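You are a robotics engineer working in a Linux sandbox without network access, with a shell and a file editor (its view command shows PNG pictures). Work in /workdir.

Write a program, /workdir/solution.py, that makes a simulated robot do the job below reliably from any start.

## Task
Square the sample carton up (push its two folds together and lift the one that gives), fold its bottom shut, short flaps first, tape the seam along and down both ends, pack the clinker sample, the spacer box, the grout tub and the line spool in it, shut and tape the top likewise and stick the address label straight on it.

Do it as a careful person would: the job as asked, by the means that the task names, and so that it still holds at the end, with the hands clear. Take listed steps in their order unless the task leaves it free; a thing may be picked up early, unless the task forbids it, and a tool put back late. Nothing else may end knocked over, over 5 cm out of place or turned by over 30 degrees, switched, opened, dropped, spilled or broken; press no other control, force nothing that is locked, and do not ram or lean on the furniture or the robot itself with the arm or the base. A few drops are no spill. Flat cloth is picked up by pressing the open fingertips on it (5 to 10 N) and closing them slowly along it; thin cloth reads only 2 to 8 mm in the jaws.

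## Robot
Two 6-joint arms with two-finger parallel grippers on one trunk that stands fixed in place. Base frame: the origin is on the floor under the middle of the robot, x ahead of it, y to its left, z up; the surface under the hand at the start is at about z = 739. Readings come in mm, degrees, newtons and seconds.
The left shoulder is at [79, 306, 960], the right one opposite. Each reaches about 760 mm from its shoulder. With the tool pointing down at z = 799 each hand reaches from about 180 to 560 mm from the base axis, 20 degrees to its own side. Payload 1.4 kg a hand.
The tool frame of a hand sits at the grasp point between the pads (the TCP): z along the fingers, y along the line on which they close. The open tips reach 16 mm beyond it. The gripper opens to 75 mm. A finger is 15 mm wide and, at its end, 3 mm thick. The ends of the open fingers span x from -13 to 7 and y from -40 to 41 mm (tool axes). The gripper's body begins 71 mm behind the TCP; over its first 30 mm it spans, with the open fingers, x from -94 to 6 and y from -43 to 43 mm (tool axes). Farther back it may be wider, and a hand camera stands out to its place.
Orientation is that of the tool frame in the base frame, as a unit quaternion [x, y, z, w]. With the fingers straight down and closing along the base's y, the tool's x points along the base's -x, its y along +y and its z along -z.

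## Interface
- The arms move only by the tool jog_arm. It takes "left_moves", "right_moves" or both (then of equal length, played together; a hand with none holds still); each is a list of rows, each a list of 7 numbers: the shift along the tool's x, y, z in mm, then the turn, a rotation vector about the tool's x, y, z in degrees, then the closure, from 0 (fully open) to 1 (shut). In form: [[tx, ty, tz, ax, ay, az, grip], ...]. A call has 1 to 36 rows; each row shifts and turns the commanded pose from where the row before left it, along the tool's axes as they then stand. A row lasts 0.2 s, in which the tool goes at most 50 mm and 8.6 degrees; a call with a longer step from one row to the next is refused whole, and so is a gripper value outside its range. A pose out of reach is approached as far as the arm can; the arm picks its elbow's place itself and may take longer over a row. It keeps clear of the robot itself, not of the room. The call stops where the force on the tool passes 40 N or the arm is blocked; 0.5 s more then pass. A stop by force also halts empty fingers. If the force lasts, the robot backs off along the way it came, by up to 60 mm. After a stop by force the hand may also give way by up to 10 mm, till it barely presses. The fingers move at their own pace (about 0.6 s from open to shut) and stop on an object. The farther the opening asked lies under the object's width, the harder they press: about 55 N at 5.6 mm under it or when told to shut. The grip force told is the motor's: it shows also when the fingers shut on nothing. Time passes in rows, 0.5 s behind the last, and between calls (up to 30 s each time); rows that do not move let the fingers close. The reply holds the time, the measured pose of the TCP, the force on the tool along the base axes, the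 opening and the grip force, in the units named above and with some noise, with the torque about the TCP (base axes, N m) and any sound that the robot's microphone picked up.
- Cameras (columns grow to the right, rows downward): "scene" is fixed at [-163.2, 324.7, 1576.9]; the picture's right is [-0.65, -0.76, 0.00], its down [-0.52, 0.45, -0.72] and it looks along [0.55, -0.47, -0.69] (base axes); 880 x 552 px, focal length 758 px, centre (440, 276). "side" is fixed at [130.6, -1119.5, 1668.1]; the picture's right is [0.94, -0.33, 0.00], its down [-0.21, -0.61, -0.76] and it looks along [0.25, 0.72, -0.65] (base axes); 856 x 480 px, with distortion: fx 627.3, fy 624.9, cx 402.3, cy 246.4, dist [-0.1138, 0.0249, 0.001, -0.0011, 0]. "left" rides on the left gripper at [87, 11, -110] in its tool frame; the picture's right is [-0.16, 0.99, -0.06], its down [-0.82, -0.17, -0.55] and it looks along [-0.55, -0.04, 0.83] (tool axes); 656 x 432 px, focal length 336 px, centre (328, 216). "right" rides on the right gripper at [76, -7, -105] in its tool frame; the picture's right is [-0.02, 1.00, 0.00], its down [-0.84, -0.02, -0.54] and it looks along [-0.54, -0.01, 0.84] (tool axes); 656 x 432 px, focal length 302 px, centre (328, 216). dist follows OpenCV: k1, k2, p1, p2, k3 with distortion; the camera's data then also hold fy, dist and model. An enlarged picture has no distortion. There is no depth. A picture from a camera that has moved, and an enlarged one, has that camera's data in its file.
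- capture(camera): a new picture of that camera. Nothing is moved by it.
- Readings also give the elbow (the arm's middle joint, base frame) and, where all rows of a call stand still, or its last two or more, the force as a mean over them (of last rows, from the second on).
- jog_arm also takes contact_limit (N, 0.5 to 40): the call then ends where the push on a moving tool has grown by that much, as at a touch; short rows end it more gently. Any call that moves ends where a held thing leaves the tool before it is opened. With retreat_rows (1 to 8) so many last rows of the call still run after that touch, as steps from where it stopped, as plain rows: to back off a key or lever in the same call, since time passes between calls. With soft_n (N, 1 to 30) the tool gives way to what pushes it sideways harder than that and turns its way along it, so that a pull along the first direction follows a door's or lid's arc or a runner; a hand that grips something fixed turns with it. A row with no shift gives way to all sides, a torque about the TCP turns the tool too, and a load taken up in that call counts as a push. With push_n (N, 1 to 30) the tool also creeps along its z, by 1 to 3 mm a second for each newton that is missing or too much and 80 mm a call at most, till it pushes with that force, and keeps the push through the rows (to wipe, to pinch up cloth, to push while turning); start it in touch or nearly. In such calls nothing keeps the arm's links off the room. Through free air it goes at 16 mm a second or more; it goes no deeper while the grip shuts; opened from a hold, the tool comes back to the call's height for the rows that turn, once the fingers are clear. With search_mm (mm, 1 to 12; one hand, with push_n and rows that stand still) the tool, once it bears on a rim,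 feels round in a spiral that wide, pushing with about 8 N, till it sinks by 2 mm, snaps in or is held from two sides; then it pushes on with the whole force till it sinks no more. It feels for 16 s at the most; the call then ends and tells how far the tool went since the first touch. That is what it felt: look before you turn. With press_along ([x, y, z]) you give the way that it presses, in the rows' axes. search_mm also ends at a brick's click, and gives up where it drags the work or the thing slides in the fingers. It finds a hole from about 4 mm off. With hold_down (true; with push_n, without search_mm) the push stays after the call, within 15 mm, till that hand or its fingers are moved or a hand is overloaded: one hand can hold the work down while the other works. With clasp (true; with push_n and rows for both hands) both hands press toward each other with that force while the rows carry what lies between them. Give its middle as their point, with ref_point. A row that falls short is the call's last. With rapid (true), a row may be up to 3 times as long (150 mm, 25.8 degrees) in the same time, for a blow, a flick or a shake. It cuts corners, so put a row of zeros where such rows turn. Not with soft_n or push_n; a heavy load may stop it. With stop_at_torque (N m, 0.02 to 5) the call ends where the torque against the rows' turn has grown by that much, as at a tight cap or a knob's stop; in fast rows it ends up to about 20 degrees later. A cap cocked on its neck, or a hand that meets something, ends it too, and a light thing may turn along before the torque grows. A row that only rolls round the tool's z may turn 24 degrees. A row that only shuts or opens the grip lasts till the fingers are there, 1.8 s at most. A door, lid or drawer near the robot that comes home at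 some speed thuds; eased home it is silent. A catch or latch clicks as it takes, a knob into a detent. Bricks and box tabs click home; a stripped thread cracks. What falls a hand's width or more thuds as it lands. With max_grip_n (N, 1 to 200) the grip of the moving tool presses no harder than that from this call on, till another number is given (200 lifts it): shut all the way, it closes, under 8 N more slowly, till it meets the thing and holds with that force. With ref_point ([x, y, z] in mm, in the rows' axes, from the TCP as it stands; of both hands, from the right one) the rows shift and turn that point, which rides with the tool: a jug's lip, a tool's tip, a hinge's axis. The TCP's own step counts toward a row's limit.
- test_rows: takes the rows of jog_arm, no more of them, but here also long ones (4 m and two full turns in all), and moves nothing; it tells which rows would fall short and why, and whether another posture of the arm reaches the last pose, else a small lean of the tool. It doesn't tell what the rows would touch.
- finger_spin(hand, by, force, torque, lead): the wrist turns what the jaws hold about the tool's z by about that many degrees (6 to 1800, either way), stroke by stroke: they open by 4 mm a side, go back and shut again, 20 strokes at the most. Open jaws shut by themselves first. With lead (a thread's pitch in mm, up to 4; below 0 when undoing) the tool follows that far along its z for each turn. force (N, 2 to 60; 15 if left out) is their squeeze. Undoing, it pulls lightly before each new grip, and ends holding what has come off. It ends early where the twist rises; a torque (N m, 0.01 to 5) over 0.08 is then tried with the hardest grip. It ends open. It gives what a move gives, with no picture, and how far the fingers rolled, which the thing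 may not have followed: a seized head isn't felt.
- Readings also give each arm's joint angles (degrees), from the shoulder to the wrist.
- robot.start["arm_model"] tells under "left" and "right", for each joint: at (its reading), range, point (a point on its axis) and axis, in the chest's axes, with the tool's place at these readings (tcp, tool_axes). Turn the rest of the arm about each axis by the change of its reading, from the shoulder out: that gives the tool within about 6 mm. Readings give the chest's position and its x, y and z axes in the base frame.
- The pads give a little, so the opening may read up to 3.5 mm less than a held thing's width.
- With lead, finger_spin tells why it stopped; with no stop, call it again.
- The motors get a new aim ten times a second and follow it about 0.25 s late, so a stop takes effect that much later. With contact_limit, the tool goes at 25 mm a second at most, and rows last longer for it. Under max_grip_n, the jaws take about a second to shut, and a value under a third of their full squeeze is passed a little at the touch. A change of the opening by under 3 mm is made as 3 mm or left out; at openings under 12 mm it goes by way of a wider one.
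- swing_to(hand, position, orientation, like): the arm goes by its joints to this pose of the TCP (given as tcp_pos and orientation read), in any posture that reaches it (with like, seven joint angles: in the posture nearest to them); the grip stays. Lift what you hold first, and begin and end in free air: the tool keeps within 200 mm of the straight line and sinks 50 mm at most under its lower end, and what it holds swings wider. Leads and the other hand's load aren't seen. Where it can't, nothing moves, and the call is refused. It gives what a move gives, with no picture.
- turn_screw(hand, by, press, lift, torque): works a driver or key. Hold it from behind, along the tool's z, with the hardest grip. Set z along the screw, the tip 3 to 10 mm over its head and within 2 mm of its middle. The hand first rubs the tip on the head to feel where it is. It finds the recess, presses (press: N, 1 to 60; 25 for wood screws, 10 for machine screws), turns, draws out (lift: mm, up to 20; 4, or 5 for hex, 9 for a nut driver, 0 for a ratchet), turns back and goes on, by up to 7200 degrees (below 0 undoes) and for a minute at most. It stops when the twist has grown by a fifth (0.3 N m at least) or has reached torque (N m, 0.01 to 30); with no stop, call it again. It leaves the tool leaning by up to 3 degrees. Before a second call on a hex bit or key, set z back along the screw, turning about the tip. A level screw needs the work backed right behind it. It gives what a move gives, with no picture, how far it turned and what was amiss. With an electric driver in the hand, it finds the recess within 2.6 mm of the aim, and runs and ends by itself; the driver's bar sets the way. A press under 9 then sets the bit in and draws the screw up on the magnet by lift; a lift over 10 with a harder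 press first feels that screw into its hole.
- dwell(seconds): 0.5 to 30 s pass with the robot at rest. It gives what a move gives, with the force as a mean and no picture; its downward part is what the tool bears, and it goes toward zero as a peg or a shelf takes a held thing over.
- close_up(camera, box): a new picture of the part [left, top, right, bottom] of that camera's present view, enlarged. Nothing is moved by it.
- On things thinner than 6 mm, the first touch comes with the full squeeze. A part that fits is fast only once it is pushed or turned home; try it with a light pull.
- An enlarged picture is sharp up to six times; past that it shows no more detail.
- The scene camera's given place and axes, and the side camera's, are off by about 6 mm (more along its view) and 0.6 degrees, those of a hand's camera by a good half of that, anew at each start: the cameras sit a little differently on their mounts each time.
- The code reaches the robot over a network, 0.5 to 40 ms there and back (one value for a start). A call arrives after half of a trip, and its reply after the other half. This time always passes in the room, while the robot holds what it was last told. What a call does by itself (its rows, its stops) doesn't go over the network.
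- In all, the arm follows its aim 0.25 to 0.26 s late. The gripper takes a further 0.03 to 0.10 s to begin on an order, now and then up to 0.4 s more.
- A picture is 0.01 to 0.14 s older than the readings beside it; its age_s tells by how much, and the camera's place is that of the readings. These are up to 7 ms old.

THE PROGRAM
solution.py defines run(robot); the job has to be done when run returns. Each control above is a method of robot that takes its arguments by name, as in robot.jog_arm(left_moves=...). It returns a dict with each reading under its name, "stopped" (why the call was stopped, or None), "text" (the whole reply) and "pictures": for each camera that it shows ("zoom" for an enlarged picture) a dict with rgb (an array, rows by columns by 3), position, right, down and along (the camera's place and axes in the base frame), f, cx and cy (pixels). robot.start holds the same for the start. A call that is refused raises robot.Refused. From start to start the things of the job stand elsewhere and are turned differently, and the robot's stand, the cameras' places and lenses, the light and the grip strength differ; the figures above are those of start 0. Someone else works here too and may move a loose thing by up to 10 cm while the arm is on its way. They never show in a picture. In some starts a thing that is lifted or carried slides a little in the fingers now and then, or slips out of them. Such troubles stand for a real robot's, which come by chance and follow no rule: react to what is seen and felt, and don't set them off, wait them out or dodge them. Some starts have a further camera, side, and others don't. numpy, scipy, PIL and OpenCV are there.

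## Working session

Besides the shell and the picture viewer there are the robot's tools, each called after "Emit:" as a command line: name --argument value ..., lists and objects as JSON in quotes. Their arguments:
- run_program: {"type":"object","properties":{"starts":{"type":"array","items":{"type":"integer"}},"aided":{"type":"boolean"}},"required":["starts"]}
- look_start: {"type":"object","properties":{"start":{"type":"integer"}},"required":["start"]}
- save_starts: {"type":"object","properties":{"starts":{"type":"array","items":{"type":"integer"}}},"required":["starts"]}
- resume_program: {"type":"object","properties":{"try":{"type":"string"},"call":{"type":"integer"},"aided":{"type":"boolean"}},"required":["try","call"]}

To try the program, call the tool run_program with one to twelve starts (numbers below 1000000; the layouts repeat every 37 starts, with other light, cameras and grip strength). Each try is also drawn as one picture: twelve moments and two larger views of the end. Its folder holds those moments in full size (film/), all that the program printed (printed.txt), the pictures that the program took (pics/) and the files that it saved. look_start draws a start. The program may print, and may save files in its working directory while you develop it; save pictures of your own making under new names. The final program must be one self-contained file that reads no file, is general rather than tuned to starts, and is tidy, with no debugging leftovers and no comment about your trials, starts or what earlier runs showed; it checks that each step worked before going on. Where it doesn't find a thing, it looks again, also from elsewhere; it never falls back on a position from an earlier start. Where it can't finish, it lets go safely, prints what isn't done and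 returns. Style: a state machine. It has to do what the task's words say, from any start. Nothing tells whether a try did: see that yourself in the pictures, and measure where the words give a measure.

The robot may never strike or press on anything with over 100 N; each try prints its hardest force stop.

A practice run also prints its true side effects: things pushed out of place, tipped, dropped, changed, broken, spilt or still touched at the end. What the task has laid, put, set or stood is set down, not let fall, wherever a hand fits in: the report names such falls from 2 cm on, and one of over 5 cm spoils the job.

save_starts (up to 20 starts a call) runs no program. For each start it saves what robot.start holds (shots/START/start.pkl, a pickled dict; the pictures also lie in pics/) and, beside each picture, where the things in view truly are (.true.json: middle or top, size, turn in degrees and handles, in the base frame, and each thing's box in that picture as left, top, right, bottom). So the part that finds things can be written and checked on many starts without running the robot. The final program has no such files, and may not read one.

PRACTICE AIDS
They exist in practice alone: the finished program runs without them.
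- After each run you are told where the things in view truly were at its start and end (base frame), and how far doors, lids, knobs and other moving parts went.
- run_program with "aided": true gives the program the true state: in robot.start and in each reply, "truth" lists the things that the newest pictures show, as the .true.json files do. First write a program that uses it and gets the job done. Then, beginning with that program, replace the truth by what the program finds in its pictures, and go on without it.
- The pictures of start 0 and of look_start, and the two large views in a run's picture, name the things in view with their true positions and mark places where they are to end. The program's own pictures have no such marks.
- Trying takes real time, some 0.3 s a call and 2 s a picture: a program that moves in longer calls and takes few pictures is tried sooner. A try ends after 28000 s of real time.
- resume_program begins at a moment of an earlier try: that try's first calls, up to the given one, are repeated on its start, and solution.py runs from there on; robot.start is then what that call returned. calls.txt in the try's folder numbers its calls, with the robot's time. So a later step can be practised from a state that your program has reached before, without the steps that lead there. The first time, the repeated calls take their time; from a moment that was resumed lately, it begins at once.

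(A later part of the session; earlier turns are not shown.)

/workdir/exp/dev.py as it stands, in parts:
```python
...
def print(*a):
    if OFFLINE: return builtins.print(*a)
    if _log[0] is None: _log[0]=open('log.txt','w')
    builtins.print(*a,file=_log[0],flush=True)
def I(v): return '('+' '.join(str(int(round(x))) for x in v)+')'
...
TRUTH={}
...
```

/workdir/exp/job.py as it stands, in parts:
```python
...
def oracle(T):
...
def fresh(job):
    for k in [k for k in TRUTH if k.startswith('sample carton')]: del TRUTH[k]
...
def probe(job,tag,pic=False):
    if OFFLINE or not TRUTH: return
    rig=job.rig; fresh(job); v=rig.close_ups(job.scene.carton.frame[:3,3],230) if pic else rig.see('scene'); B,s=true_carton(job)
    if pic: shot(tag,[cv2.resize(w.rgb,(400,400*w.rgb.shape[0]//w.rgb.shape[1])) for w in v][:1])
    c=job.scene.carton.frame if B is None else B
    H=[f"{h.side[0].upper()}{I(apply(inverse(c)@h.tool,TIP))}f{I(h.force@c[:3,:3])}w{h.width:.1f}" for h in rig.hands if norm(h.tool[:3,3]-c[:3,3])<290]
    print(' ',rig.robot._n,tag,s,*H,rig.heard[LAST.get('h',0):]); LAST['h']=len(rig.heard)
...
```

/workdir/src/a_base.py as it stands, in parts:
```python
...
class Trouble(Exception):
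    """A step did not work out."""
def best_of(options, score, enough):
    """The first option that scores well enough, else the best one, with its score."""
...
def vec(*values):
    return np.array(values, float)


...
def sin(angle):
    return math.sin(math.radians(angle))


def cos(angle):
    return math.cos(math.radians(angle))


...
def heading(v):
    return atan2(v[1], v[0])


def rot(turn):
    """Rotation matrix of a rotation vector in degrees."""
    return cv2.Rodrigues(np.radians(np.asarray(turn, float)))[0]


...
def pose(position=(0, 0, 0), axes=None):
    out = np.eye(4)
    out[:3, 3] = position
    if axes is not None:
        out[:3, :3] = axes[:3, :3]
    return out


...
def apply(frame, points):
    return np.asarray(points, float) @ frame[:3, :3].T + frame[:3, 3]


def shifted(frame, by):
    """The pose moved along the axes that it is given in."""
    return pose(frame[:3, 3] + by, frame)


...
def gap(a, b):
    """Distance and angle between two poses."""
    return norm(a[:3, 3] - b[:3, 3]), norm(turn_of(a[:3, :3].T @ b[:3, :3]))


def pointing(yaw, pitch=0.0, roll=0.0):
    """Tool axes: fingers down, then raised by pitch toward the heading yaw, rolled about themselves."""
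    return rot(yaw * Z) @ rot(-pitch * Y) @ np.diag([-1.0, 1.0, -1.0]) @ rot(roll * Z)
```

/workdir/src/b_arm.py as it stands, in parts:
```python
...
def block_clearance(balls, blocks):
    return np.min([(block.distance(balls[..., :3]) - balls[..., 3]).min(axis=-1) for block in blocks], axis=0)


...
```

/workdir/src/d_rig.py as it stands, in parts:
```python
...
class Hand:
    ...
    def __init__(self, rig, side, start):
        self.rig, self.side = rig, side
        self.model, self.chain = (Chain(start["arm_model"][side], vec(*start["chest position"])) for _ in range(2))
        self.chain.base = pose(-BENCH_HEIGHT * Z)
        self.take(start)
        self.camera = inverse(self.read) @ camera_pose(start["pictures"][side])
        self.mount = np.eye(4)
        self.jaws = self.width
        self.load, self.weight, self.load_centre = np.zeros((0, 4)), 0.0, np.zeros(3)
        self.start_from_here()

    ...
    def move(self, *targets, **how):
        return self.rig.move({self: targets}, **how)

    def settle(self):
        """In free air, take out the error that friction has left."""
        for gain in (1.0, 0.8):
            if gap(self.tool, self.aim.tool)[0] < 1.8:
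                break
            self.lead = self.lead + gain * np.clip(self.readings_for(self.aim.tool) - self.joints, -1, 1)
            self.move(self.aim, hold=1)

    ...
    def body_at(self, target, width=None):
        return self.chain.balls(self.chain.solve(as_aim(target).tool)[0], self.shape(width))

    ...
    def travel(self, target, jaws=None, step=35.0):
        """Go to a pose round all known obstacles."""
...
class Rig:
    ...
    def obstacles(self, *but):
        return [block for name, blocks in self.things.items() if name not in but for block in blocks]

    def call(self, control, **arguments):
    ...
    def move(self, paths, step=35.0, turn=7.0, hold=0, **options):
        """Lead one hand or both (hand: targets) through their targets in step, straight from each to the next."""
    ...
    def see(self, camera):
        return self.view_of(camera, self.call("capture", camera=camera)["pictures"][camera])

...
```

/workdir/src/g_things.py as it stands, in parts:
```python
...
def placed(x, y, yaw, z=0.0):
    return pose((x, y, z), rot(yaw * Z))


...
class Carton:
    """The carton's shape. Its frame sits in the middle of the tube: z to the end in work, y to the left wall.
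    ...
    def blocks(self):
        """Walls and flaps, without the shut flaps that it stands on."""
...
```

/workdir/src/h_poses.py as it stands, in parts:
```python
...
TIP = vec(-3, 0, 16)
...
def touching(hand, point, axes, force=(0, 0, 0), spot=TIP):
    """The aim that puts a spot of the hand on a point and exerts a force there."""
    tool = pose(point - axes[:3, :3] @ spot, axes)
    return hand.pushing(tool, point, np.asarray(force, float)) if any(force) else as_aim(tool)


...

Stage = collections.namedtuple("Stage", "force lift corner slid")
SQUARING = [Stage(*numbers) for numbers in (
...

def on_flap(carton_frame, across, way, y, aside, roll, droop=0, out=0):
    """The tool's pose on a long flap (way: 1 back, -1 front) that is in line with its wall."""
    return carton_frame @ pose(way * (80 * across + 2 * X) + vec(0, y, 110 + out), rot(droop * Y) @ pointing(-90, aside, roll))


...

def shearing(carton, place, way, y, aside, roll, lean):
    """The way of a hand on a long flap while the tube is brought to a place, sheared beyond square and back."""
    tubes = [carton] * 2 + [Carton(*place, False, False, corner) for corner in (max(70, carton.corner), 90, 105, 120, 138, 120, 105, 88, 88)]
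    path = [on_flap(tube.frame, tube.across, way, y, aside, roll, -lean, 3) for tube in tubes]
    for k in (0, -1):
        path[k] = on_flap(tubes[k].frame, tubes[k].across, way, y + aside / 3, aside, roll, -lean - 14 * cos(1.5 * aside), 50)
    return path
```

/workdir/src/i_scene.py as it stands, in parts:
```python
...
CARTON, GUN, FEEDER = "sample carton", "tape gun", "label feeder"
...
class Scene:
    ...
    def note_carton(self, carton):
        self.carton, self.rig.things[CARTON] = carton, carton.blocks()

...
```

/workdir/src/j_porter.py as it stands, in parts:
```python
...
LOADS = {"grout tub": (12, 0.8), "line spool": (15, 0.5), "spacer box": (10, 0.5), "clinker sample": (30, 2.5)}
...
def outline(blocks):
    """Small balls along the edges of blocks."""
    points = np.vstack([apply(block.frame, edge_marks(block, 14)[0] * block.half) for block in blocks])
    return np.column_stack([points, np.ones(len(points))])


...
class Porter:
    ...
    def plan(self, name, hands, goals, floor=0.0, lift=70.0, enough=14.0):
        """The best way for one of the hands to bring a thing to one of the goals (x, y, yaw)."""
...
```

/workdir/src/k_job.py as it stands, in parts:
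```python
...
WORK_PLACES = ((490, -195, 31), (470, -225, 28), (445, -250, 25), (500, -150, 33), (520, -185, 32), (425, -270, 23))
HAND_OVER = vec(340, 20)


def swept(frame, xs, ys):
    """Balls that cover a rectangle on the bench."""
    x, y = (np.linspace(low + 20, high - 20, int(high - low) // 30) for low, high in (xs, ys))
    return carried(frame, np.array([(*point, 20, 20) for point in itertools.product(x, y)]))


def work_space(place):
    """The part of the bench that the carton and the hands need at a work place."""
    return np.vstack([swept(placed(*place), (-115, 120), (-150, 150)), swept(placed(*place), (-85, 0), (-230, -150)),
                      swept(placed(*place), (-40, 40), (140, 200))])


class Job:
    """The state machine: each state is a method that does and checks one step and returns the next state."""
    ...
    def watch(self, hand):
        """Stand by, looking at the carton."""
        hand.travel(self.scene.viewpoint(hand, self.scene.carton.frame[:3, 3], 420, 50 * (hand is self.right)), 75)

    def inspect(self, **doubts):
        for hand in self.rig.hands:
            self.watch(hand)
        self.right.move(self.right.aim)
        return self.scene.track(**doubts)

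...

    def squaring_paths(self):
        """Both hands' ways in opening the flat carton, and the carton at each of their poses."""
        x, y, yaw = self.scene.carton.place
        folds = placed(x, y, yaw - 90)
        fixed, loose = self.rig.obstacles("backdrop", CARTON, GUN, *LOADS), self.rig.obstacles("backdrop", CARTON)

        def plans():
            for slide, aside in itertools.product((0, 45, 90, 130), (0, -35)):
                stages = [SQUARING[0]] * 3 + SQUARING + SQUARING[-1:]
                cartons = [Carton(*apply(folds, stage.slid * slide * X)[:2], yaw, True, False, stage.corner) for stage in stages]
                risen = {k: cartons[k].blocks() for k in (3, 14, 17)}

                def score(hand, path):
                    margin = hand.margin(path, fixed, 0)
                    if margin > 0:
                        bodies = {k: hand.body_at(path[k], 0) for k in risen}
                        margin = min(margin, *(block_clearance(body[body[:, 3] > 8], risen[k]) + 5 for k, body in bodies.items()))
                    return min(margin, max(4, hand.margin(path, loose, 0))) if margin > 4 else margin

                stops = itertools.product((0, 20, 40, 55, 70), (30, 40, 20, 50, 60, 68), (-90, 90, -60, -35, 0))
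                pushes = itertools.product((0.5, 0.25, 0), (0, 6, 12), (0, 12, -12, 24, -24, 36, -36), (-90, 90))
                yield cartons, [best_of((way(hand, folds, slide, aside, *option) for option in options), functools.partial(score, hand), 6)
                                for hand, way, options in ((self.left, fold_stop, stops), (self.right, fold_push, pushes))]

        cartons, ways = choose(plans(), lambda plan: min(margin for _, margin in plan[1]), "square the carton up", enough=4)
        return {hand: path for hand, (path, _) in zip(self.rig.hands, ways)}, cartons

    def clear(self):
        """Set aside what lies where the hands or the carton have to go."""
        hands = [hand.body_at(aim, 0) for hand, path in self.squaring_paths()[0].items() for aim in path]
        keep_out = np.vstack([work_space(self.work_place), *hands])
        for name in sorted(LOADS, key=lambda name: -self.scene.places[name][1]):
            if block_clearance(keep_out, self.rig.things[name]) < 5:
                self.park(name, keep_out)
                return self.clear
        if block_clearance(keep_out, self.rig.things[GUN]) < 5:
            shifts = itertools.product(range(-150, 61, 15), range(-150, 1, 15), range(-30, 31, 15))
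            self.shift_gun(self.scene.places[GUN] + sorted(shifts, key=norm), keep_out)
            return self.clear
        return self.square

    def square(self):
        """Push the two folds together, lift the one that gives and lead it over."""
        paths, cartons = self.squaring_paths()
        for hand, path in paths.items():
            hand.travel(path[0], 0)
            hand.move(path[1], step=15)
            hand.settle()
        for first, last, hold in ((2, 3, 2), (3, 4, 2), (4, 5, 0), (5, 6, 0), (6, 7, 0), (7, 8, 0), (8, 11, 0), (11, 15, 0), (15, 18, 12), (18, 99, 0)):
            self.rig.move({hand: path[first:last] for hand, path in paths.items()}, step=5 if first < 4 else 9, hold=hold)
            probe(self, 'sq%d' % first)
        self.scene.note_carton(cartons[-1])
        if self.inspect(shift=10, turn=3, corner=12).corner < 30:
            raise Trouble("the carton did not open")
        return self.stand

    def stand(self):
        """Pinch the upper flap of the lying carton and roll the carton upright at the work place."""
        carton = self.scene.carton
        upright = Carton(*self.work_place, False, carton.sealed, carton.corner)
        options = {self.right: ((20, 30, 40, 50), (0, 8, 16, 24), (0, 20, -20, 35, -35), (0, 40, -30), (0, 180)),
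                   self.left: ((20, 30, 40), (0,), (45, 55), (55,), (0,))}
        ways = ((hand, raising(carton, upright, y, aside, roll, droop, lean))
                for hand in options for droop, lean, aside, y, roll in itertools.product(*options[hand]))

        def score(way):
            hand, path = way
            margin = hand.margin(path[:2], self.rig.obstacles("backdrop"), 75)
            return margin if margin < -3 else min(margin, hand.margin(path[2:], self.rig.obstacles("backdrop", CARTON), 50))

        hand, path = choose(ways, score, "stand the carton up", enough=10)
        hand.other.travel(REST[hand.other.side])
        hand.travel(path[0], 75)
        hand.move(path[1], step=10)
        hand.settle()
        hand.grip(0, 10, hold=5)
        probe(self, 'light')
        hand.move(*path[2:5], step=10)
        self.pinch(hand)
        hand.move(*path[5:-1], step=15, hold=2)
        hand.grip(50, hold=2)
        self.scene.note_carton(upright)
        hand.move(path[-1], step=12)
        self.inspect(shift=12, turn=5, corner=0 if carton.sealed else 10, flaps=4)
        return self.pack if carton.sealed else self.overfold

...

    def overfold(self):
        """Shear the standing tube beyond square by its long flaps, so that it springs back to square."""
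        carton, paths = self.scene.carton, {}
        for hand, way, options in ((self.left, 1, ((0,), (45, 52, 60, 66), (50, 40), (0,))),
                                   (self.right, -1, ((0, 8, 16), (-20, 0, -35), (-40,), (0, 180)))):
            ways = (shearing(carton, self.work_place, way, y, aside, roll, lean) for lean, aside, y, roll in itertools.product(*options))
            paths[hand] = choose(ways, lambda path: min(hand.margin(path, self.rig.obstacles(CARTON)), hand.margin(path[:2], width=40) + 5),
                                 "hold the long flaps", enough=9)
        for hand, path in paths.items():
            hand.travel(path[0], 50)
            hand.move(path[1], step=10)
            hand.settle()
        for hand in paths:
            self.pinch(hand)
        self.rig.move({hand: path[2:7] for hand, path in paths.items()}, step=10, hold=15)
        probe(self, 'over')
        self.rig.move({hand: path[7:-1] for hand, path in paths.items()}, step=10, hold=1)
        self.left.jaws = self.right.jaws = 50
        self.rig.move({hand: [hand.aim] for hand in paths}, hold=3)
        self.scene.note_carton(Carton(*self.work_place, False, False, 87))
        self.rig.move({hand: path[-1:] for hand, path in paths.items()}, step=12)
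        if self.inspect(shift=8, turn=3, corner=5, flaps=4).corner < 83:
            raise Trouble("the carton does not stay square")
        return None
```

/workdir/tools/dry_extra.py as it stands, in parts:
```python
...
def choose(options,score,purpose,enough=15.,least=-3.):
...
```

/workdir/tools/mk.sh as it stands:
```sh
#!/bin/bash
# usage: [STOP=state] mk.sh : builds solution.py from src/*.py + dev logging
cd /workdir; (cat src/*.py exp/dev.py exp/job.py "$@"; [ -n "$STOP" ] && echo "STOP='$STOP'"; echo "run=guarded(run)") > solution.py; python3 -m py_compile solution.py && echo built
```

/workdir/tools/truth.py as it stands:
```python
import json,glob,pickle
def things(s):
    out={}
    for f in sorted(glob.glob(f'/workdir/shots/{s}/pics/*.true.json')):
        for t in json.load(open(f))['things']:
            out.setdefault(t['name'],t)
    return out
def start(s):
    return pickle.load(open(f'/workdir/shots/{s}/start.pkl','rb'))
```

```bash
cd /workdir
cat tools/dry.py tools/dry_extra.py tools/mock.py
```

```text
# kinematic dry run of the job on layouts: dry.py [-v] [layouts]
import sys,os; os.environ['OMP_NUM_THREADS']='1'; sys.path[:0]=['/workdir/tools','/workdir']
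from mock import *
import pickle, time, traceback
from multiprocessing import Pool
LAY=pickle.load(open('/workdir/tmp/lay.pkl','rb')); V='-v' in sys.argv; OUT=[]
S.print=lambda *a:OUT.append(' '.join(map(str,a))) if V else None
def survey(self):
    self.edge=S.placed(*LAY[K]['edge']); self.note_bench(); return []
def find(self,name,views,*a):
    if name not in self.places:
        p=LAY[K][name]
        if name=='crayon pack' and p[1]<LAY[K]['label feeder'][1]+120: return False
        if len(p)==5: p=p*[1,1,0,1,1]
        self.note(name,p)
    return True
S.Scene.survey=survey; S.Scene.find=find; S.Scene.track=lambda self,*a,**k:self.carton
S.Rig.see=lambda *a:None; S.Rig.close_ups=lambda *a:[]
_grip=S.Hand.grip; _take=S.Porter.take; HELD={}
def take(self,name,hand,*a):
    HELD[hand.side]=S.handling(name,self.scene.places[name]).width; OUT.append(hand.side[0].upper()+':'+name.split()[-1][:3]); _take(self,name,hand,*a)
S.Porter.take=take
_t=S.Hand.take
def t(self,r):
    _t(self,r)
    if getattr(self,'jaws',9)<1: self.width=HELD.get(self.side,3); HELD[self.side+'x']=1
    elif HELD.pop(self.side+'x',0): HELD.pop(self.side,0)
S.Hand.take=t
_ch=S.choose
def choose(options,score,purpose,enough=15.,least=-3.):
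    b,top=S.best_of(options,score,enough)
    if top<min(enough,5): OUT.append('[%s %d]'%(purpose,top))
    if top<least: raise S.Trouble('no room')
    return b
S.choose=choose
_ap=S.Porter.approach
def ap(self,name,pl):
    t=_ap(self,name,pl)
    if t.margin<5: OUT.append('[%d]'%t.margin)
    return t
S.Porter.approach=ap
exec(open('/workdir/tools/dry_extra.py').read())
def one(k):
    global K; K=k; OUT.clear(); HELD.clear(); r=Rb(k); t0=time.time()
    try: S.run(r)
    except S.Trouble as e: OUT.append('FAIL '+'>'.join(f.name for f in traceback.extract_tb(e.__traceback__) if f.name not in('one','run','_','<lambda>','choose','ap'))+': '+str(e))
    return f"{k} n{r._n} {time.time()-t0:.0f}s W{S.WORK_PLACES.index(S.JOB.work_place)} "+('\n' if V else ' ').join(OUT)
if __name__=='__main__':
    ks=[int(a) for a in sys.argv[1:] if a!='-v'] or range(37)
    for o in (Pool(2).imap(one,ks) if len(ks)>1 else map(one,ks)): print(o)
_mg=S.Hand.margin; SEEN=[]
def mg(self,targets,blocks=None,width=None):
    m=_mg(self,targets,blocks,width); SEEN.append((m,self,list(targets),blocks,width)); return m
S.Hand.margin=mg
def why(m,h,T,blocks,width):
    worst=(999,)
    for i,t in enumerate(T):
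        q,s=h.chain.solve(S.as_aim(t).tool); r=h.chain.range; d=np.minimum(q-r[:,0],r[:,1]-q)
        worst=min(worst,(3*s-300*(s<0),i,'j%d'%d.argmin() if d.min()<=s+1e-6 else 'far'))
        b=h.chain.balls(q,h.shape(width)); names={id(x):n[-6:] for n,B in h.rig.things.items() for x in B}
        part=lambda k:'cam' if k<4 else 'motor' if k<7 else 'palm' if k<16 else 'fing' if k<len(b)-14-len(h.load) else 'load' if k<len(b)-14 else 'wrist' if k<len(b)-11 else 'arm'
        for x,off,bb in [(x,0,b) for x in (h.rig.obstacles() if blocks is None else blocks)]+[(x,15,b[:-3]) for x in S.trunk(h.chain.base)]:
            c=x.distance(bb[:,:3])-bb[:,3]-off; worst=min(worst,(c.min(),i,part(c.argmin())+'-'+('trunk' if off else names.get(id(x),'?'))))
    return '%s#%d/%d:%s'%(h.side[0],worst[1],len(T),worst[2])
def choose(options,score,purpose,enough=15.,least=-3.):
    b,top=S.best_of(options,score,enough)
    if top<min(enough,5):
        SEEN.clear(); score(b)
        if purpose[:6]=='square': [h.margin(p,h.rig.obstacles('backdrop',S.CARTON,S.GUN,*S.LOADS),0) for h,(p,m) in zip(S.JOB.rig.hands,b[1])]
        w=min(SEEN,key=lambda s:s[0]) if SEEN else None
        OUT.append('[%s %d %s]'%(purpose[:14],top,why(*w) if w and w[0]<top+7 else 'other'))
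    if top<least: raise S.Trouble('no room')
    return b
S.choose=choose
import sys; sys.path[:0]=['/workdir/tools','/workdir']
import truth as TR, solution as S, numpy as np
from scipy.spatial.transform import Rotation
class Rb:
    _n=0; rows=0
    class Refused(Exception): pass
    def __init__(s,k):
        s.start=TR.start(k); s.r=dict(s.start); s.CH={h:S.Chain(s.start['arm_model'][h],S.vec(*s.start['chest position'])) for h in S.SIDES}
    def set(s,h,T): s.r[h+'_tcp_pos']=T[:3,3]; s.r[h+'_orientation']=Rotation.from_matrix(T[:3,:3]).as_quat(); s.r[h+'_joint angles']=np.insert(s.CH[h].solve(T)[0],2,0)
    def jog_arm(s,**k):
        s._n+=1
        for h in S.SIDES:
            T=S.pose(s.r[h+'_tcp_pos'],Rotation.from_quat(s.r[h+'_orientation']).as_matrix())
            for row in k.get(h+'_moves',[]):
                if S.norm(row[:3])>50 or S.norm(row[3:6])>8.6: raise s.Refused(str(row))
                T=T@S.pose(row[:3],S.rot(row[3:6])); s.r[h+'_gripper_width']=75*(1-row[6]); s.rows+=1
            s.set(h,T)
        return dict(s.r)
    def test_rows(s,**k): return dict(text='ok')
    def swing_to(s,hand,position,orientation,**k):
        s._n+=1; s.set(hand,S.pose(position,Rotation.from_quat(orientation).as_matrix())); return dict(s.r)
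    def dwell(s,**k): s._n+=1; return dict(s.r)
    def capture(s,**k): s._n+=1; return dict(s.r)
    def close_up(s,camera,**k): s._n+=1; return dict(s.r,pictures={'zoom':s.r['pictures'][camera]})
```

```bash
cd /workdir && python3 - <<'EOF'
import re
p='src/h_poses.py'; s=open(p).read()
a=s.index('Stage = collections'); b=s.index('def on_flap')
s=s[:a]+'''OPENING = ((0, 2), (6, 3), (12, 4), (18, 5.5), (18, 8), (14, 14), (11, 22), (10, 30), (9, 40))  # newtons, corner angle
RISING = ((8, 55), (8, 70), (4, 82))


def fingertip(hand, frame, point, axes, force):
    """The corner of the shut fingers' end that faces the other hand on a point; all is given in a frame."""
    spot = TIP + np.clip(100 * hand.way * axes[0], (-10, -3, 0), (10, 3, 0))
    return touching(hand, apply(frame, point), frame[:3, :3] @ axes, frame[:3, :3] @ force, spot)


def fold_stop(hand, folds, slide, axes):
    """The left hand's legs in squaring: its tips stand on the bench against the left fold (x = -110 of a frame)."""
    def at(force=0, corner=2, x=0, up=0):
        push = force * cos(0.88 * corner)
        return fingertip(hand, folds, (x - 110, 0, up + 5 * abs(axes[2, 1])), axes, (push, 0, 0 if up else -3 - push / 5))

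    return {"reach": [at(up=80), at(up=15), at()],
            "open": [at(*stage) for stage in OPENING],
            "rise": [*(at(*stage) for stage in RISING), at(4, 82, 0, 3), at(8, 82, slide, 3), at(8, 85, slide, 3)],
            "leave": [at(x=slide - 8, up=8), at(x=slide - 14, up=80)]}


def fold_push(hand, folds, slide, axes):
    """The right hand's legs in squaring: its tips press into the crease of the right fold and lead it up and over."""
    def at(force=0, corner=2, x=0, up=0):
        slope = min(0.88 * corner, 84)
        point = (x + 110 + 160 * cos(corner), 0, up + 3 + 160 * sin(corner))
        return fingertip(hand, folds, point, axes, -force * vec(cos(slope), 0, sin(slope)))

    return {"reach": [at(x=14, up=70), at(x=14, up=8), fingertip(hand, folds, (284, 0, 1), axes, -3 * Z)],
            "aim": [at(x=14)],
            "open": [at(*stage, -2) for stage in OPENING],
            "rise": [*(at(*stage) for stage in RISING), at(4, 82), at(4, 82, slide), at(8, 85, slide)],
            "over": [at(*stage, slide) for stage in ((8, 98), (6, 110), (5, 122), (4, 136))],
            "back": [*(at(*stage, slide) for stage in ((2, 122), (1, 108), (0, 94))), at(0, 90, slide, 40)]}


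def whole(legs):
    return [aim for leg in legs.values() for aim in leg]


'''+s[b:]
a=s.index('def shearing'); s=s[:a].rstrip()+'\n'
open(p,'w').write(s)

p='src/d_rig.py'; s=open(p).read()
s=s.replace("self.rig, self.side = rig, side\n","self.rig, self.side, self.way = rig, side, 1 if side == \"left\" else -1\n")
open(p,'w').write(s)

p='src/k_job.py'; s=open(p).read()
a=s.index('    def squaring_paths'); b=s.index('    def clear(self)')
s=s[:a]+'''    def plan_squaring(self):
        """The frame of the flat carton's folds, how far it has to slide along them, and each hand's axes."""
        x, y, yaw = self.scene.carton.place
        fixed, loose = self.rig.obstacles("backdrop", CARTON, GUN, *LOADS), self.rig.obstacles("backdrop", CARTON)
        stops = [pointing(swing, pitch, roll) for swing in (0, 20, -20, 40, 55, 70, 80) for pitch in (35, 25, 45, 55, 68) for roll in (-90, 90)]
        pushes = [pointing(0, -lean, roll) @ rot(tilt * Y) for tilt in (0, 12, -12, 24, -24, 36, -36) for lean in (16, 12) for roll in (-90, 90)]

        def score(hand, legs):
            margin = hand.margin(whole(legs), fixed, 0)
            return min(margin, max(4, hand.margin(whole(legs), loose, 0))) if margin > 4 else margin

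        def plans():
            for slide, aside in itertools.product(range(0, 150, 20), (0, -35)):
                folds = placed(x, y, yaw - 90) @ pose((-5, aside, 0))
                if block_clearance(outline(opened(folds, aside, slide, 135).blocks()), self.rig.things[FEEDER]) > 12:
                    stop, first = best_of(stops, lambda axes: score(self.left, fold_stop(self.left, folds, slide, axes)), 6)
                    push, second = best_of(pushes, lambda axes: score(self.right, fold_push(self.right, folds, slide, axes)), 6)
                    yield Squaring(folds, aside, slide, stop, push, min(first, second))

        return choose(itertools.islice(plans(), 4), lambda plan: plan.margin, "square the carton up", enough=4)

'''+s[b:]
s=s.replace('''        hands = [hand.body_at(aim, 0) for hand, path in self.squaring_paths()[0].items() for aim in path]
        keep_out = np.vstack([work_space(self.work_place), *hands])
''','''        folds, aside, slide, stop, push, _ = self.plan_squaring()
        keep_out = np.vstack([work_space(self.work_place), outline(opened(folds, aside, slide, 135).blocks()),
                              *(self.left.body_at(aim, 0) for aim in whole(fold_stop(self.left, folds, slide, stop))),
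                              *(self.right.body_at(aim, 0) for aim in whole(fold_push(self.right, folds, slide, push)))])
''')
a=s.index('    def square(self)'); b=s.index('    def stand(self)')
s=s[:a]+'''    def square(self):
        """Push the two folds together, lift the one that gives and lead it so far over that it springs back square."""
        folds, aside, slide, stop, push, _ = self.plan_squaring()
        misses = []
        for hand, legs in ((self.left, fold_stop(self.left, folds, slide, stop)), (self.right, fold_push(self.right, folds, slide, push))):
            above, near, on_bench = legs["reach"]
            hand.travel(above, 0)
            hand.move(near, step=15)
            hand.settle()
            hand.move(on_bench.tool, on_bench, step=5, hold=2)
            misses.append((hand.tool - on_bench.tool)[:3, 3])
        left = fold_stop(self.left, shifted(folds, misses[0]), slide, stop)
        right = fold_push(self.right, folds @ pose((misses[0] @ folds[:3, 0], 0, misses[1][2])), slide, push)
        self.right.move(*right["aim"], step=5)
        self.right.settle()
        probe(self, 'aim %s %s' % (I(misses[0]), I(misses[1])))
        for stop_aim, push_aim in zip(left["open"], right["open"]):
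            self.rig.move({self.left: [stop_aim], self.right: [push_aim]}, step=6)
            probe(self, 'open')
        print(gap(self.left.tool, self.right.tool)[0] - gap(stop_aim.tool, push_aim.tool)[0])
        self.rig.move({self.left: left["rise"], self.right: right["rise"]}, step=9)
        probe(self, 'rise')
        self.scene.note_carton(opened(folds, aside, slide, 85))
        self.left.move(*left["leave"], step=10)
        self.watch(self.left)
        self.right.move(*right["over"], step=9, hold=20)
        probe(self, 'over')
        self.right.move(*right["back"], step=9)
        probe(self, 'back')
        if self.inspect(shift=10, turn=3, corner=8).corner < 70:
            raise Trouble("the carton did not open")
        return self.stand

'''+s[b:]
a=s.index('    def overfold(self)'); s=s[:a].rstrip()+'\n'
s=s.replace('return self.pack if carton.sealed else self.overfold','return None')
s=s.replace('''def swept(frame''','''def opened(folds, aside, slide, corner):
    """The lying carton at a corner angle, slid along its folds' frame."""
    return Carton(*apply(folds, (slide, -aside, 0))[:2], heading(folds[:3, 1]), True, False, corner)


def swept(frame''').replace('HAND_OVER = vec(340, 20)\n','HAND_OVER = vec(340, 20)\nSquaring = collections.namedtuple("Squaring", "folds aside slide stop push margin")\n')
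open(p,'w').write(s)
p='tools/dry_extra.py'; s=open(p).read()
s=re.sub(r"        if purpose\[:6\]=='square'.*\n","        if purpose[:6]=='square': [h.margin(S.whole(f(h,b.folds,b.slide,x)),h.rig.obstacles('backdrop',S.CARTON,S.GUN,*S.LOADS),0) for h,f,x in zip(S.JOB.rig.hands,(S.fold_stop,S.fold_push),(b.stop,b.push))]\n",s)
s+='''
_ps=S.Job.plan_squaring
def ps(self):
    p=_ps(self); z=p.stop[:,2]; t='sq(a%d s%d sw%d p%d|t%d)'%(p.aside,p.slide,round(S.heading(z)),round(np.degrees(np.arccos(-z[2]))),round(np.degrees(np.arcsin(p.push[1,2]))))
    if t not in OUT: OUT.append(t)
    return p
S.Job.plan_squaring=ps
'''
open(p,'w').write(s)
EOF
STOP=stand tools/mk.sh && python3 tools/dry.py
```

```text
built
0 n50 3s W2 sq(a0 s0 sw0 p35|t12) R:gun
1 n64 6s W3 sq(a0 s0 sw20 p35|t36) L:box sq(a0 s0 sw0 p25|t36) R:gun
2 n0 0s W1 [square the car -100 r#22/27:j5] FAIL clear>ps>plan_squaring: no room
3 n31 2s W5 sq(a0 s20 sw80 p35|t0)
4 n48 2s W0 sq(a0 s0 sw0 p35|t0) R:gun
5 n34 10s W0 sq(a0 s20 sw40 p35|t0) L:sam R:box FAIL square>travel: the left hand finds no free way to [467.  -8.  94.]
6 n66 6s W5 sq(a0 s80 sw20 p35|t12) L:tub sq(a0 s80 sw0 p45|t12) R:gun
7 n47 4s W0 sq(a0 s20 sw0 p35|t12) L:sam
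8 n30 1s W1 sq(a0 s20 sw40 p25|t12)
9 n49 3s W0 sq(a0 s20 sw55 p25|t12) R:gun
10 n30 2s W0 sq(a0 s40 sw55 p25|t0)
11 n18 1s W2 sq(a0 s20 sw80 p55|t0) L:sam FAIL clear>park: there is no room to set the spacer box aside
12 n47 3s W2 sq(a0 s20 sw40 p35|t0) L:box
13 n30 1s W1 sq(a0 s0 sw0 p35|t36)
14 n30 1s W5 sq(a0 s0 sw0 p35|t12)
15 n46 4s W2 sq(a0 s80 sw20 p35|t24) R:gun
16 n68 4s W1 sq(a0 s40 sw40 p35|t12) L:box R:gun
17 n23 4s W0 sq(a0 s20 sw70 p35|t0) FAIL square>watch>travel: the left hand finds no free way to [357.  10. 313.]
18 n0 1s W1 [square the car -11 l#2/20:fing-feeder] FAIL clear>ps>plan_squaring: no room
19 n30 2s W0 sq(a0 s40 sw80 p35|t0)
20 n35 2s W4 sq(a0 s0 sw20 p35|t36) L:spo L:tub sq(a0 s0 sw0 p55|t36) FAIL clear>park: there is no room to set the clinker sample aside
21 n47 3s W0 sq(a0 s20 sw40 p35|t12) R:gun
22 n24 4s W2 sq(a0 s20 sw70 p35|t-12) FAIL square>watch>travel: the left hand finds no free way to [311. -77. 261.]
23 n29 1s W0 sq(a0 s40 sw0 p35|t0)
24 n17 1s W4 sq(a0 s0 sw20 p25|t36) R:box FAIL clear>park: there is no room to set the clinker sample aside
25 n49 4s W0 sq(a0 s60 sw40 p35|t0) R:gun
26 n49 3s W3 sq(a0 s0 sw0 p35|t0) R:gun
27 n29 2s W3 sq(a0 s80 sw20 p35|t12)
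28 n30 2s W1 sq(a0 s0 sw55 p35|t0)
29 n34 2s W0 sq(a0 s0 sw20 p45|t36) L:sam L:spo FAIL clear>shift_gun: there is no room for the tape gun
30 n0 1s W2 [square the car -161 r#0/27:far] FAIL clear>ps>plan_squaring: no room
31 n18 1s W0 sq(a0 s0 sw0 p35|t36) L:tub FAIL clear>park: there is no room to set the clinker sample aside
32 n30 2s W2 sq(a0 s60 sw40 p35|t0)
33 n64 3s W5 sq(a0 s60 sw80 p55|t0) L:box sq(a0 s60 sw0 p35|t0) R:gun sq(a0 s60 sw0 p35|t12)
34 n50 3s W5 sq(a0 s40 sw20 p25|t12) R:gun
35 n29 1s W0 sq(a0 s40 sw0 p25|t0)
36 n65 4s W1 sq(a0 s0 sw0 p35|t12) L:box R:gun
```

Emit:
run_program --starts '[14,10]' --aided true

```text
start 14: the program ran to its end; ended at 228 s after 189 calls; force stops 0; side effects: none; picture: runs/062_start14/film.png
truly, at the start (base frame, mm): sample carton middle [432.0, -266.0, 742.0], turned -80.0 degrees; clinker sample middle [327.0, -41.0, 753.0], turned 177.0 degrees; sample carton inside top [388.0, -274.0, 823.0], turned -80.0 degrees; spacer box middle [397.0, 111.0, 756.0], turned -123.0 degrees; grout tub middle [464.0, 24.0, 758.0], turned 41.0 degrees; line spool middle [493.0, 159.0, 757.0], turned -103.0 degrees; address label middle [575.0, 39.0, 815.0], turned -86.0 degrees; sample carton left bottom flap middle [340.0, -252.0, 748.0], turned to 0.0 degrees (shut 90.0, open 0.0); sample carton front bottom flap middle [342.0, -282.0, 742.0], turned to 0.0 degrees (shut 90.0, open 0.0); sample carton left wall middle [426.0, -236.0, 748.0], turned to 2.0 degrees (shut 90.0, open 0.0); sample carton left top flap middle [512.0, -220.0, 748.0], turned to 0.0 degrees (shut 90.0, open 0.0); sample carton front top flap middle [521.0, -249.0, 742.0], turned to 0.0 degrees (shut 90.0, open 0.0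); sample carton back bottom flap middle [371.0, -440.0, 751.0], turned to 0.0 degrees (shut 90.0, open 0.0); sample carton back wall middle [461.0, -423.0, 751.0], turned to 178.0 degrees (shut 90.0, open 0.0); crayon pack middle [510.0, 259.0, 752.0], turned 5.0 degrees; sample carton back top flap middle [550.0, -406.0, 751.0], turned to 0.0 degrees (shut 90.0, open 0.0)
truly, at the end (base frame, mm): sample carton middle [429.0, -260.0, 742.0], turned -79.0 degrees; clinker sample middle [327.0, -41.0, 753.0], turned 177.0 degrees; sample carton inside top [385.0, -268.0, 823.0], turned -79.0 degrees; spacer box middle [397.0, 111.0, 756.0], turned -123.0 degrees; grout tub middle [464.0, 24.0, 758.0], turned 41.0 degrees; line spool middle [493.0, 159.0, 757.0], turned -103.0 degrees; address label middle [575.0, 39.0, 815.0], turned -86.0 degrees; sample carton back bottom flap middle [340.0, -279.0, 905.0], turned to 0.0 degrees (shut 90.0, open 0.0); sample carton left bottom flap middle [322.0, -167.0, 824.0], turned to 0.0 degrees (shut 90.0, open 0.0); sample carton left wall middle [408.0, -151.0, 824.0], turned to 89.0 degrees (shut 90.0, open 0.0); sample carton back wall middle [429.0, -262.0, 905.0], turned to 91.0 degrees (shut 90.0, open 0.0); sample carton right bottom flap middle [364.0, -387.0, 823.0], turned to -0.0 degrees (shut 90.0, open 0.0); sample carton left top flap middle [494.0, -135.0, 824.0], turned to 0.0 degrees (shut 90.0, open 0.0); sample carton right wall middle [450.0, -371.0, 824.0], turned to 89.0 degrees (shut 90.0, open 0.0); sample carton back top flap middle [519.0, -245.0, 905.0], turned to 0.0 degrees (shut 90.0, open 0.0); sample carton front bottom flap middle [339.0, -277.0, 742.0], turned to 0.0 degrees (shut 90.0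, open 0.0)
truly, parts that move: sample carton left bottom flap turns from 90 (shut) to 0 (open) degrees: 0 at the start, 0 to 0 on the way, 0 at the end; sample carton front bottom flap turns from 90 (shut) to 0 (open) degrees: 0 at the start, 0 to 0 on the way, 0 at the end; sample carton left wall turns from 90 (shut) to 0 (open) degrees: 2 at the start, 2 to 135 on the way, 89 at the end; sample carton left top flap turns from 90 (shut) to 0 (open) degrees: 0 at the start, 0 to 0 on the way, 0 at the end; sample carton front top flap turns from 90 (shut) to 0 (open) degrees: 0 at the start, 0 to 0 on the way, 0 at the end; sample carton back bottom flap turns from 90 (shut) to 0 (open) degrees: 0 at the start, 0 to 0 on the way, 0 at the end; sample carton back wall turns from 90 (shut) to 0 (open) degrees: 178 at the start, 45 to 178 on the way, 91 at the end; sample carton back top flap turns from 90 (shut) to 0 (open) degrees: 0 at the start, 0 to 0 on the way, 0 at the end

start 10: the program ran to its end; ended at 235 s after 193 calls; force stops 0; side effects: none; picture: runs/062_start10/film.png
truly, at the start (base frame, mm): sample carton middle [472.0, -97.0, 751.0], turned -98.0 degrees; clinker sample middle [367.0, 250.0, 763.0], turned -42.0 degrees; sample carton inside top [428.0, -92.0, 833.0], turned -98.0 degrees; spacer box middle [301.0, 75.0, 766.0], turned 179.0 degrees; grout tub middle [533.0, 246.0, 770.0], turned 175.0 degrees; line spool middle [276.0, 165.0, 768.0], turned 136.0 degrees; address label middle [497.0, 136.0, 825.0], turned -85.0 degrees; sample carton left bottom flap middle [390.0, -56.0, 758.0], turned to 0.0 degrees (shut 90.0, open 0.0); sample carton front bottom flap middle [382.0, -85.0, 751.0],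 turned to 0.0 degrees (shut 90.0, open 0.0); sample carton back bottom flap middle [361.0, -244.0, 761.0], turned to 0.0 degrees (shut 90.0, open 0.0); sample carton left wall middle [476.0, -67.0, 758.0], turned to 2.0 degrees (shut 90.0, open 0.0); sample carton right bottom flap middle [361.0, -274.0, 754.0], turned to -0.0 degrees (shut 90.0, open 0.0); label feeder middle [523.0, 138.0, 787.0], turned -85.0 degrees; sample carton back wall middle [451.0, -256.0, 761.0], turned to 178.0 degrees (shut 90.0, open 0.0); crayon pack middle [472.0, 350.0, 761.0], turned 11.0 degrees; sample carton right wall middle [447.0, -286.0, 754.0], turned to 2.0 degrees (shut 90.0, open 0.0)
truly, at the end (base frame, mm): sample carton middle [475.0, -44.0, 751.0], turned -97.0 degrees; clinker sample middle [367.0, 250.0, 763.0], turned -42.0 degrees; sample carton inside top [431.0, -38.0, 833.0], turned -97.0 degrees; spacer box middle [301.0, 75.0, 766.0], turned 179.0 degrees; grout tub middle [533.0, 246.0, 770.0], turned 175.0 degrees; line spool middle [276.0, 165.0, 768.0], turned 136.0 degrees; address label middle [497.0, 136.0, 825.0], turned -85.0 degrees; sample carton back bottom flap middle [365.0, -187.0, 791.0], turned to 0.0 degrees (shut 90.0, open 0.0); sample carton left bottom flap middle [392.0, -1.0, 772.0], turned to 0.8 degrees (shut 90.0, open 0.0); sample carton right bottom flap middle [365.0, -220.0, 769.0], turned to -0.1 degrees (shut 90.0, open 0.0); sample carton back wall middle [456.0, -198.0, 791.0], turned to 167.2 degrees (shut 90.0, open 0.0); sample carton front bottom flap middle [385.0, -32.0, 751.0], turned to -0.0 degrees (shut 90.0, open 0.0); sample carton right wall middle [452.0, -231.0, 769.0], turned to 12.8 degrees (shut 90.0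, open 0.0); sample carton left wall middle [479.0, -11.0, 773.0], turned to 12.8 degrees (shut 90.0, open 0.0); sample carton back top flap middle [546.0, -210.0, 791.0], turned to 0.0 degrees (shut 90.0, open 0.0); sample carton right top flap middle [538.0, -241.0, 769.0], turned to -0.1 degrees (shut 90.0, open 0.0)
truly, parts that move: sample carton left bottom flap turns from 90 (shut) to 0 (open) degrees: 0 at the start, 0 to 3.6 on the way, 0.8 at the end; sample carton front bottom flap turns from 90 (shut) to 0 (open) degrees: 0 at the start, -0.9 to 0 on the way, -0 at the end; sample carton back bottom flap turns from 90 (shut) to 0 (open) degrees: 0 at the start, 0 to 0 on the way, 0 at the end; sample carton left wall turns from 90 (shut) to 0 (open) degrees: 2 at the start, 2 to 42.5 on the way, 12.8 at the end; sample carton right bottom flap turns from 90 (shut) to 0 (open) degrees: -0 at the start, -0.1 to -0 on the way, -0.1 at the end; sample carton back wall turns from 90 (shut) to 0 (open) degrees: 178 at the start, 137.5 to 178 on the way, 167.2 at the end; sample carton right wall turns from 90 (shut) to 0 (open) degrees: 2 at the start, 2 to 42.5 on the way, 12.8 at the end; sample carton right top flap turns from 90 (shut) to 0 (open) degrees: -0 at the start, -0.1 to -0 on the way, -0.1 at the end
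```

```bash
cd /workdir && cat > tools/logs.sh <<'EOF'
#!/bin/bash
# logs of the last run_program call; optional grep pattern from which on to show
cd /workdir; n=$(ls runs | tail -1 | cut -d_ -f1); for d in runs/${n}_*; do echo "== $d"; if [ -n "$1" ]; then sed -n "/$1/,\$p" $d/log.txt | grep . || tail -4 $d/log.txt; else cat $d/log.txt; fi | grep -v '^ *[~^]*$' | sed 's/ -0\b/ 0/g; s/w0\.0//g; s/ F [0? ]\{7\} / /' | cut -c1-200; done
EOF
chmod +x tools/logs.sh; tools/logs.sh
```

```text
== runs/062_start10
1 SURVEY
  gauge (0 4 0) 0.6 resid 2.8 W (490, -195, 31) ['scene', 'side']
119 CLEAR
119 SQUARE
  142 aim (-1 0 -1) (0 1 -1) d(-1 1 -1)(0 0 0) W2 L(-6 204 -1)f(4 1 0) R(2 -202 0)f(0 0 -1) 
  145 open d(-1 6 -1)(0 0 0) W2 L(-6 199 0)f(4 -1 2) R(-1 -191 2)f(-1 -1 -3) 
  148 open d(-1 10 -2)(0 0 0) W2 L(-5 190 1)f(5 5 -1) R(1 -189 3)f(-2 -5 -1) 
  151 open d(1 10 -2)(0 0 0) W2 L(-6 188 2)f(6 11 2) R(2 -187 3)f(0 -12 0) 
  154 open d(2 10 -2)(0 0 1) W2 L(-5 185 1)f(10 16 3) R(3 -185 2)f(-2 -18 -2) 
  157 open d(4 10 -1)(0 0 1) W2 L(-4 185 1)f(10 17 3) R(3 -186 3)f(-1 -16 0) 
  160 open d(11 10 -2)(0 0 3) W3 L(-5 187 1)f(9 13 2) R(3 -187 2)f(-1 -13 0) 
  163 open d(21 11 -2)(0 0 6) W3 L(-6 189 1)f(6 9 0) R(4 -188 2)f(0 -11 2) 
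  166 open d(30 12 -2)(0 0 9) W3 L(-7 190 1)f(7 8 2) R(5 -187 2)f(-1 -11 1) 
  169 open d(41 14 -3)(0 0 12) W3 L(-6 191 1)f(6 5 1) R(4 -187 3)f(0 -10 0) 
9.079311224399703
  172 rise d(64 24 -15)(4 0 5) W42 F 4 0 ? 0 L(-56 172 2)f(7 13 1) R(54 -167 4)f(0 -12 2) 
  181 over d(-63 18 3)(0 0 0) W13 R(77 -12 2)f(0 -1 1) 
  184 back d(-63 18 3)(0 0 0) W13 F 1 0 0 0 R(180 -121 -1)f(0 0 0) 
  194 track (468 -127 -8) W85 (0 0 0 0) q0.16 | true d(-63 17 2)(1 0 0) W13 F 1 0 0 0
== runs/062_start14
1 SURVEY
  gauge (8 1 0) 0.4 resid 1.3 W (425, -270, 23) ['scene', 'side']
117 CLEAR
117 SQUARE
  138 aim (-1 1 -1) (-1 1 0) d(-1 0 -1)(0 0 0) W2 L(-6 198 1)f(4 2 0) R(6 -201 -8)f(-1 1 1) 
  141 open d(-1 5 -1)(0 0 0) W2 L(-5 193 1)f(4 -1 -3) R(6 -192 -9)f(1 1 2) 
  144 open d(1 8 0)(0 0 0) W2 L(-5 189 2)f(6 6 0) R(6 -188 -8)f(-1 -7 -1) 
  147 open d(1 8 0)(0 0 0) W3 L(-5 187 3)f(6 10 -3) R(9 -186 -9)f(-1 -13 -1) 
  150 open d(3 8 0)(0 0 0) W4 L(-6 185 5)f(9 21 1) R(11 -183 -10)f(0 -19 -1) 
  153 open d(5 8 0)(0 0 0) W6 L(-8 186 4)f(9 16 -2) R(13 -183 -9)f(0 -18 -1) 
  156 open d(10 9 1)(0 0 0) W10 L(-14 186 4)f(5 13 -1) R(18 -184 -9)f(0 -13 0) 
  159 open d(20 12 3)(-1 0 0) W17 L(-25 184 3)f(7 12 -2) R(27 -183 -9)f(2 -10 0) 
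  162 open d(31 15 1)(0 0 0) W25 L(-35 181 4)f(5 8 1) R(37 -179 -8)f(2 -8 2) 
  165 open d(44 23 1)(0 0 0) W36 L(-48 173 4)f(5 9 2) R(50 -172 -8)f(3 -10 -2) 
-4.181985273255066
  168 rise d(77 74 1)(0 0 -1) W81 L(-82 123 1)f(-2 2 0) R(81 -123 -7)f(8 -3 1) 
  177 over d(-24 66 1)(0 0 0) W135 L(192 139 93)f(0 0 0)w74.9 R(62 -56 -3)f(10 -1 1) 
  180 back d(0 8 1)(0 0 0) W89 R(119 -114 -6)f(0 2 0) 
  190 track (435 -258 11) W89 (0 0 0 0) q0.57 | true d(-1 0 -1)(0 0 0) W89 F 0 0 0 0
```

```bash
cd /workdir
cat > exp/t1.py <<'EOF'
def square(self):
    x,y,yaw=self.scene.carton.place
    folds=placed(x,y,yaw-90); L,R=self.rig.hands; rig=self.rig
    def W():
        fresh(self); rig.see('scene'); B,th,F=oracle(TRUTH)
        if B is None: return '?'
        d=vec(sin(th),-cos(th),0); LAST['c']=apply(B,-80*d); LAST['y']=heading(-B[:3,1])
        l=apply(B,110*Y-80*d); r=apply(B,-110*Y+80*d)
        e=[apply(h.tool,TIP+np.clip(100*h.way*a[0],(-10,-3,0),(10,3,0))) for h,a in ((L,la),(R,ra))]
        return 'W%.1f[%.0f %.0f]'%(th,e[0][2]-l[2],e[1][2]-r[2])
    ra=pointing(0,-16,-90)@rot(12*Y)
    for swing,pitch,lean in ((0,35,0),(55,25,0),(55,45,0),(80,35,0),(80,55,0),(80,25,8),(55,25,8),(0,66,0),(0,20,0)):
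        la=rot(-lean*Y)@pointing(swing,pitch,-90); W()
        folds=placed(*LAST['c'][:2],LAST['y'])@pose((-5,0,0))
        C=np.array([(a,b,0) for a in (-10,10) for b in (-3,3)])@la.T; up=C[C[:,0].argmax(),2]-C[:,2].min()
        def lt(F,z=0,f=folds): return fingertip(L,f,(-110,0,up-0.7+z),la,(F,0,0 if z else -3-F/5))
        def rt(F,x,z,dn=0): return fingertip(R,folds,(x,0,z),ra,(-F,0,-dn))
        L.travel(lt(0,60),0); L.move(lt(0,12)); L.settle(); L.move(lt(0).tool,lt(0),step=5,hold=1)
        R.travel(rt(0,284,30),0); R.move(rt(0,284,1,3),rt(0,284,8),step=5); R.settle(); R.move(rt(0,268,8),step=5)
        out=[]
        for F in (6,9,12,15,18,21,24):
            rig.move({L:[lt(F)],R:[rt(F,268,8+0.4*F)]},step=7); out.append('%d:'%F+W())
            if LAST['th']>3.2: break
        print(swing,pitch,lean,'up %.1f'%up,*out[-4:])
        for F in (F*0.6,F*0.3,0): rig.move({L:[lt(F)],R:[rt(F,268,8)]},step=7)
        R.move(rt(0,284,25),step=7); L.move(lt(0,60),step=9)
    return None
Job.square=square; Job.clear=lambda self: self.square
EOF
tools/mk.sh exp/t1.py
```

```text
built
```

Emit:
run_program --starts '[14]' --aided true

```text
start 14: the program ran to its end; ended at 163 s after 127 calls; force stops 0; side effects: none; picture: runs/063_start14/film.png
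truly, at the start (base frame, mm): sample carton middle [432.0, -266.0, 742.0], turned -80.0 degrees; clinker sample middle [327.0, -41.0, 753.0], turned 177.0 degrees; sample carton inside top [388.0, -274.0, 823.0], turned -80.0 degrees; spacer box middle [397.0, 111.0, 756.0], turned -123.0 degrees; grout tub middle [464.0, 24.0, 758.0], turned 41.0 degrees; line spool middle [493.0, 159.0, 757.0], turned -103.0 degrees; address label middle [575.0, 39.0, 815.0], turned -86.0 degrees; sample carton left bottom flap middle [340.0, -252.0, 748.0], turned to 0.0 degrees (shut 90.0, open 0.0); sample carton front bottom flap middle [342.0, -282.0, 742.0], turned to 0.0 degrees (shut 90.0, open 0.0); sample carton left wall middle [426.0, -236.0, 748.0], turned to 2.0 degrees (shut 90.0, open 0.0); sample carton left top flap middle [512.0, -220.0, 748.0], turned to 0.0 degrees (shut 90.0, open 0.0); sample carton front top flap middle [521.0, -249.0, 742.0], turned to 0.0 degrees (shut 90.0, open 0.0); sample carton back bottom flap middle [371.0, -440.0, 751.0], turned to 0.0 degrees (shut 90.0, open 0.0); sample carton back wall middle [461.0, -423.0, 751.0], turned to 178.0 degrees (shut 90.0, open 0.0); crayon pack middle [510.0, 259.0, 752.0], turned 5.0 degrees; sample carton back top flap middle [550.0, -406.0, 751.0], turned to 0.0 degrees (shut 90.0, open 0.0)
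truly, at the end (base frame, mm): sample carton middle [432.0, -266.0, 742.0], turned -80.0 degrees; clinker sample middle [327.0, -41.0, 753.0], turned 177.0 degrees; sample carton inside top [388.0, -274.0, 823.0], turned -80.0 degrees; spacer box middle [397.0, 111.0, 756.0], turned -123.0 degrees; grout tub middle [464.0, 24.0, 758.0], turned 41.0 degrees; line spool middle [493.0, 159.0, 757.0], turned -103.0 degrees; address label middle [575.0, 39.0, 815.0], turned -86.0 degrees; sample carton left wall middle [426.0, -236.0, 748.0], turned to 2.0 degrees (shut 90.0, open 0.0); sample carton left bottom flap middle [340.0, -252.0, 748.0], turned to 0.0 degrees (shut 90.0, open 0.0); sample carton left top flap middle [512.0, -220.0, 748.0], turned to 0.0 degrees (shut 90.0, open 0.0); sample carton front bottom flap middle [342.0, -282.0, 742.0], turned to 0.0 degrees (shut 90.0, open 0.0); sample carton front top flap middle [521.0, -249.0, 742.0], turned to 0.0 degrees (shut 90.0, open 0.0); sample carton back bottom flap middle [371.0, -440.0, 751.0], turned to 0.0 degrees (shut 90.0, open 0.0); sample carton right bottom flap middle [380.0, -469.0, 744.0], turned to -0.0 degrees (shut 90.0, open 0.0); sample carton back wall middle [461.0, -423.0, 751.0], turned to 178.0 degrees (shut 90.0, open 0.0); sample carton right wall middle [466.0, -453.0, 744.0], turned to 2.0 degrees (shut 90.0, open 0.0)
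truly, parts that move: sample carton left bottom flap turns from 90 (shut) to 0 (open) degrees: 0 at the start, 0 to 0 on the way, 0 at the end; sample carton front bottom flap turns from 90 (shut) to 0 (open) degrees: 0 at the start, 0 to 0 on the way, 0 at the end; sample carton left wall turns from 90 (shut) to 0 (open) degrees: 2 at the start, 2 to 2 on the way, 2 at the end; sample carton left top flap turns from 90 (shut) to 0 (open) degrees: 0 at the start, 0 to 0 on the way, 0 at the end; sample carton front top flap turns from 90 (shut) to 0 (open) degrees: 0 at the start, 0 to 0 on the way, 0 at the end; sample carton back bottom flap turns from 90 (shut) to 0 (open) degrees: 0 at the start, 0 to 0 on the way, 0 at the end; sample carton back wall turns from 90 (shut) to 0 (open) degrees: 178 at the start, 178 to 178 on the way, 178 at the end; sample carton back top flap turns from 90 (shut) to 0 (open) degrees: 0 at the start, 0 to 0 on the way, 0 at the end
```

```bash
cd /workdir && tools/logs.sh
```

```text
== runs/063_start14
1 SURVEY
  gauge (8 1 0) 0.4 resid 2.0 W (425, -270, 23) ['scene', 'side']
  File "solution.py", line 573, in move
    gaps = [gap(*(hand.command_for(hand.readings_for(a.tool), a) for a in (hand.aim, aim)))
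  File "solution.py", line 573, in <genexpr>
    gaps = [gap(*(hand.command_for(hand.readings_for(a.tool), a) for a in (hand.aim, aim)))
  File "solution.py", line 460, in readings_for
    raise Trouble(f"the {self.side} hand cannot reach {tool[:3, 3].round()}")
<run_path>.Trouble: the right hand cannot reach [ 428. -516.   61.]
```

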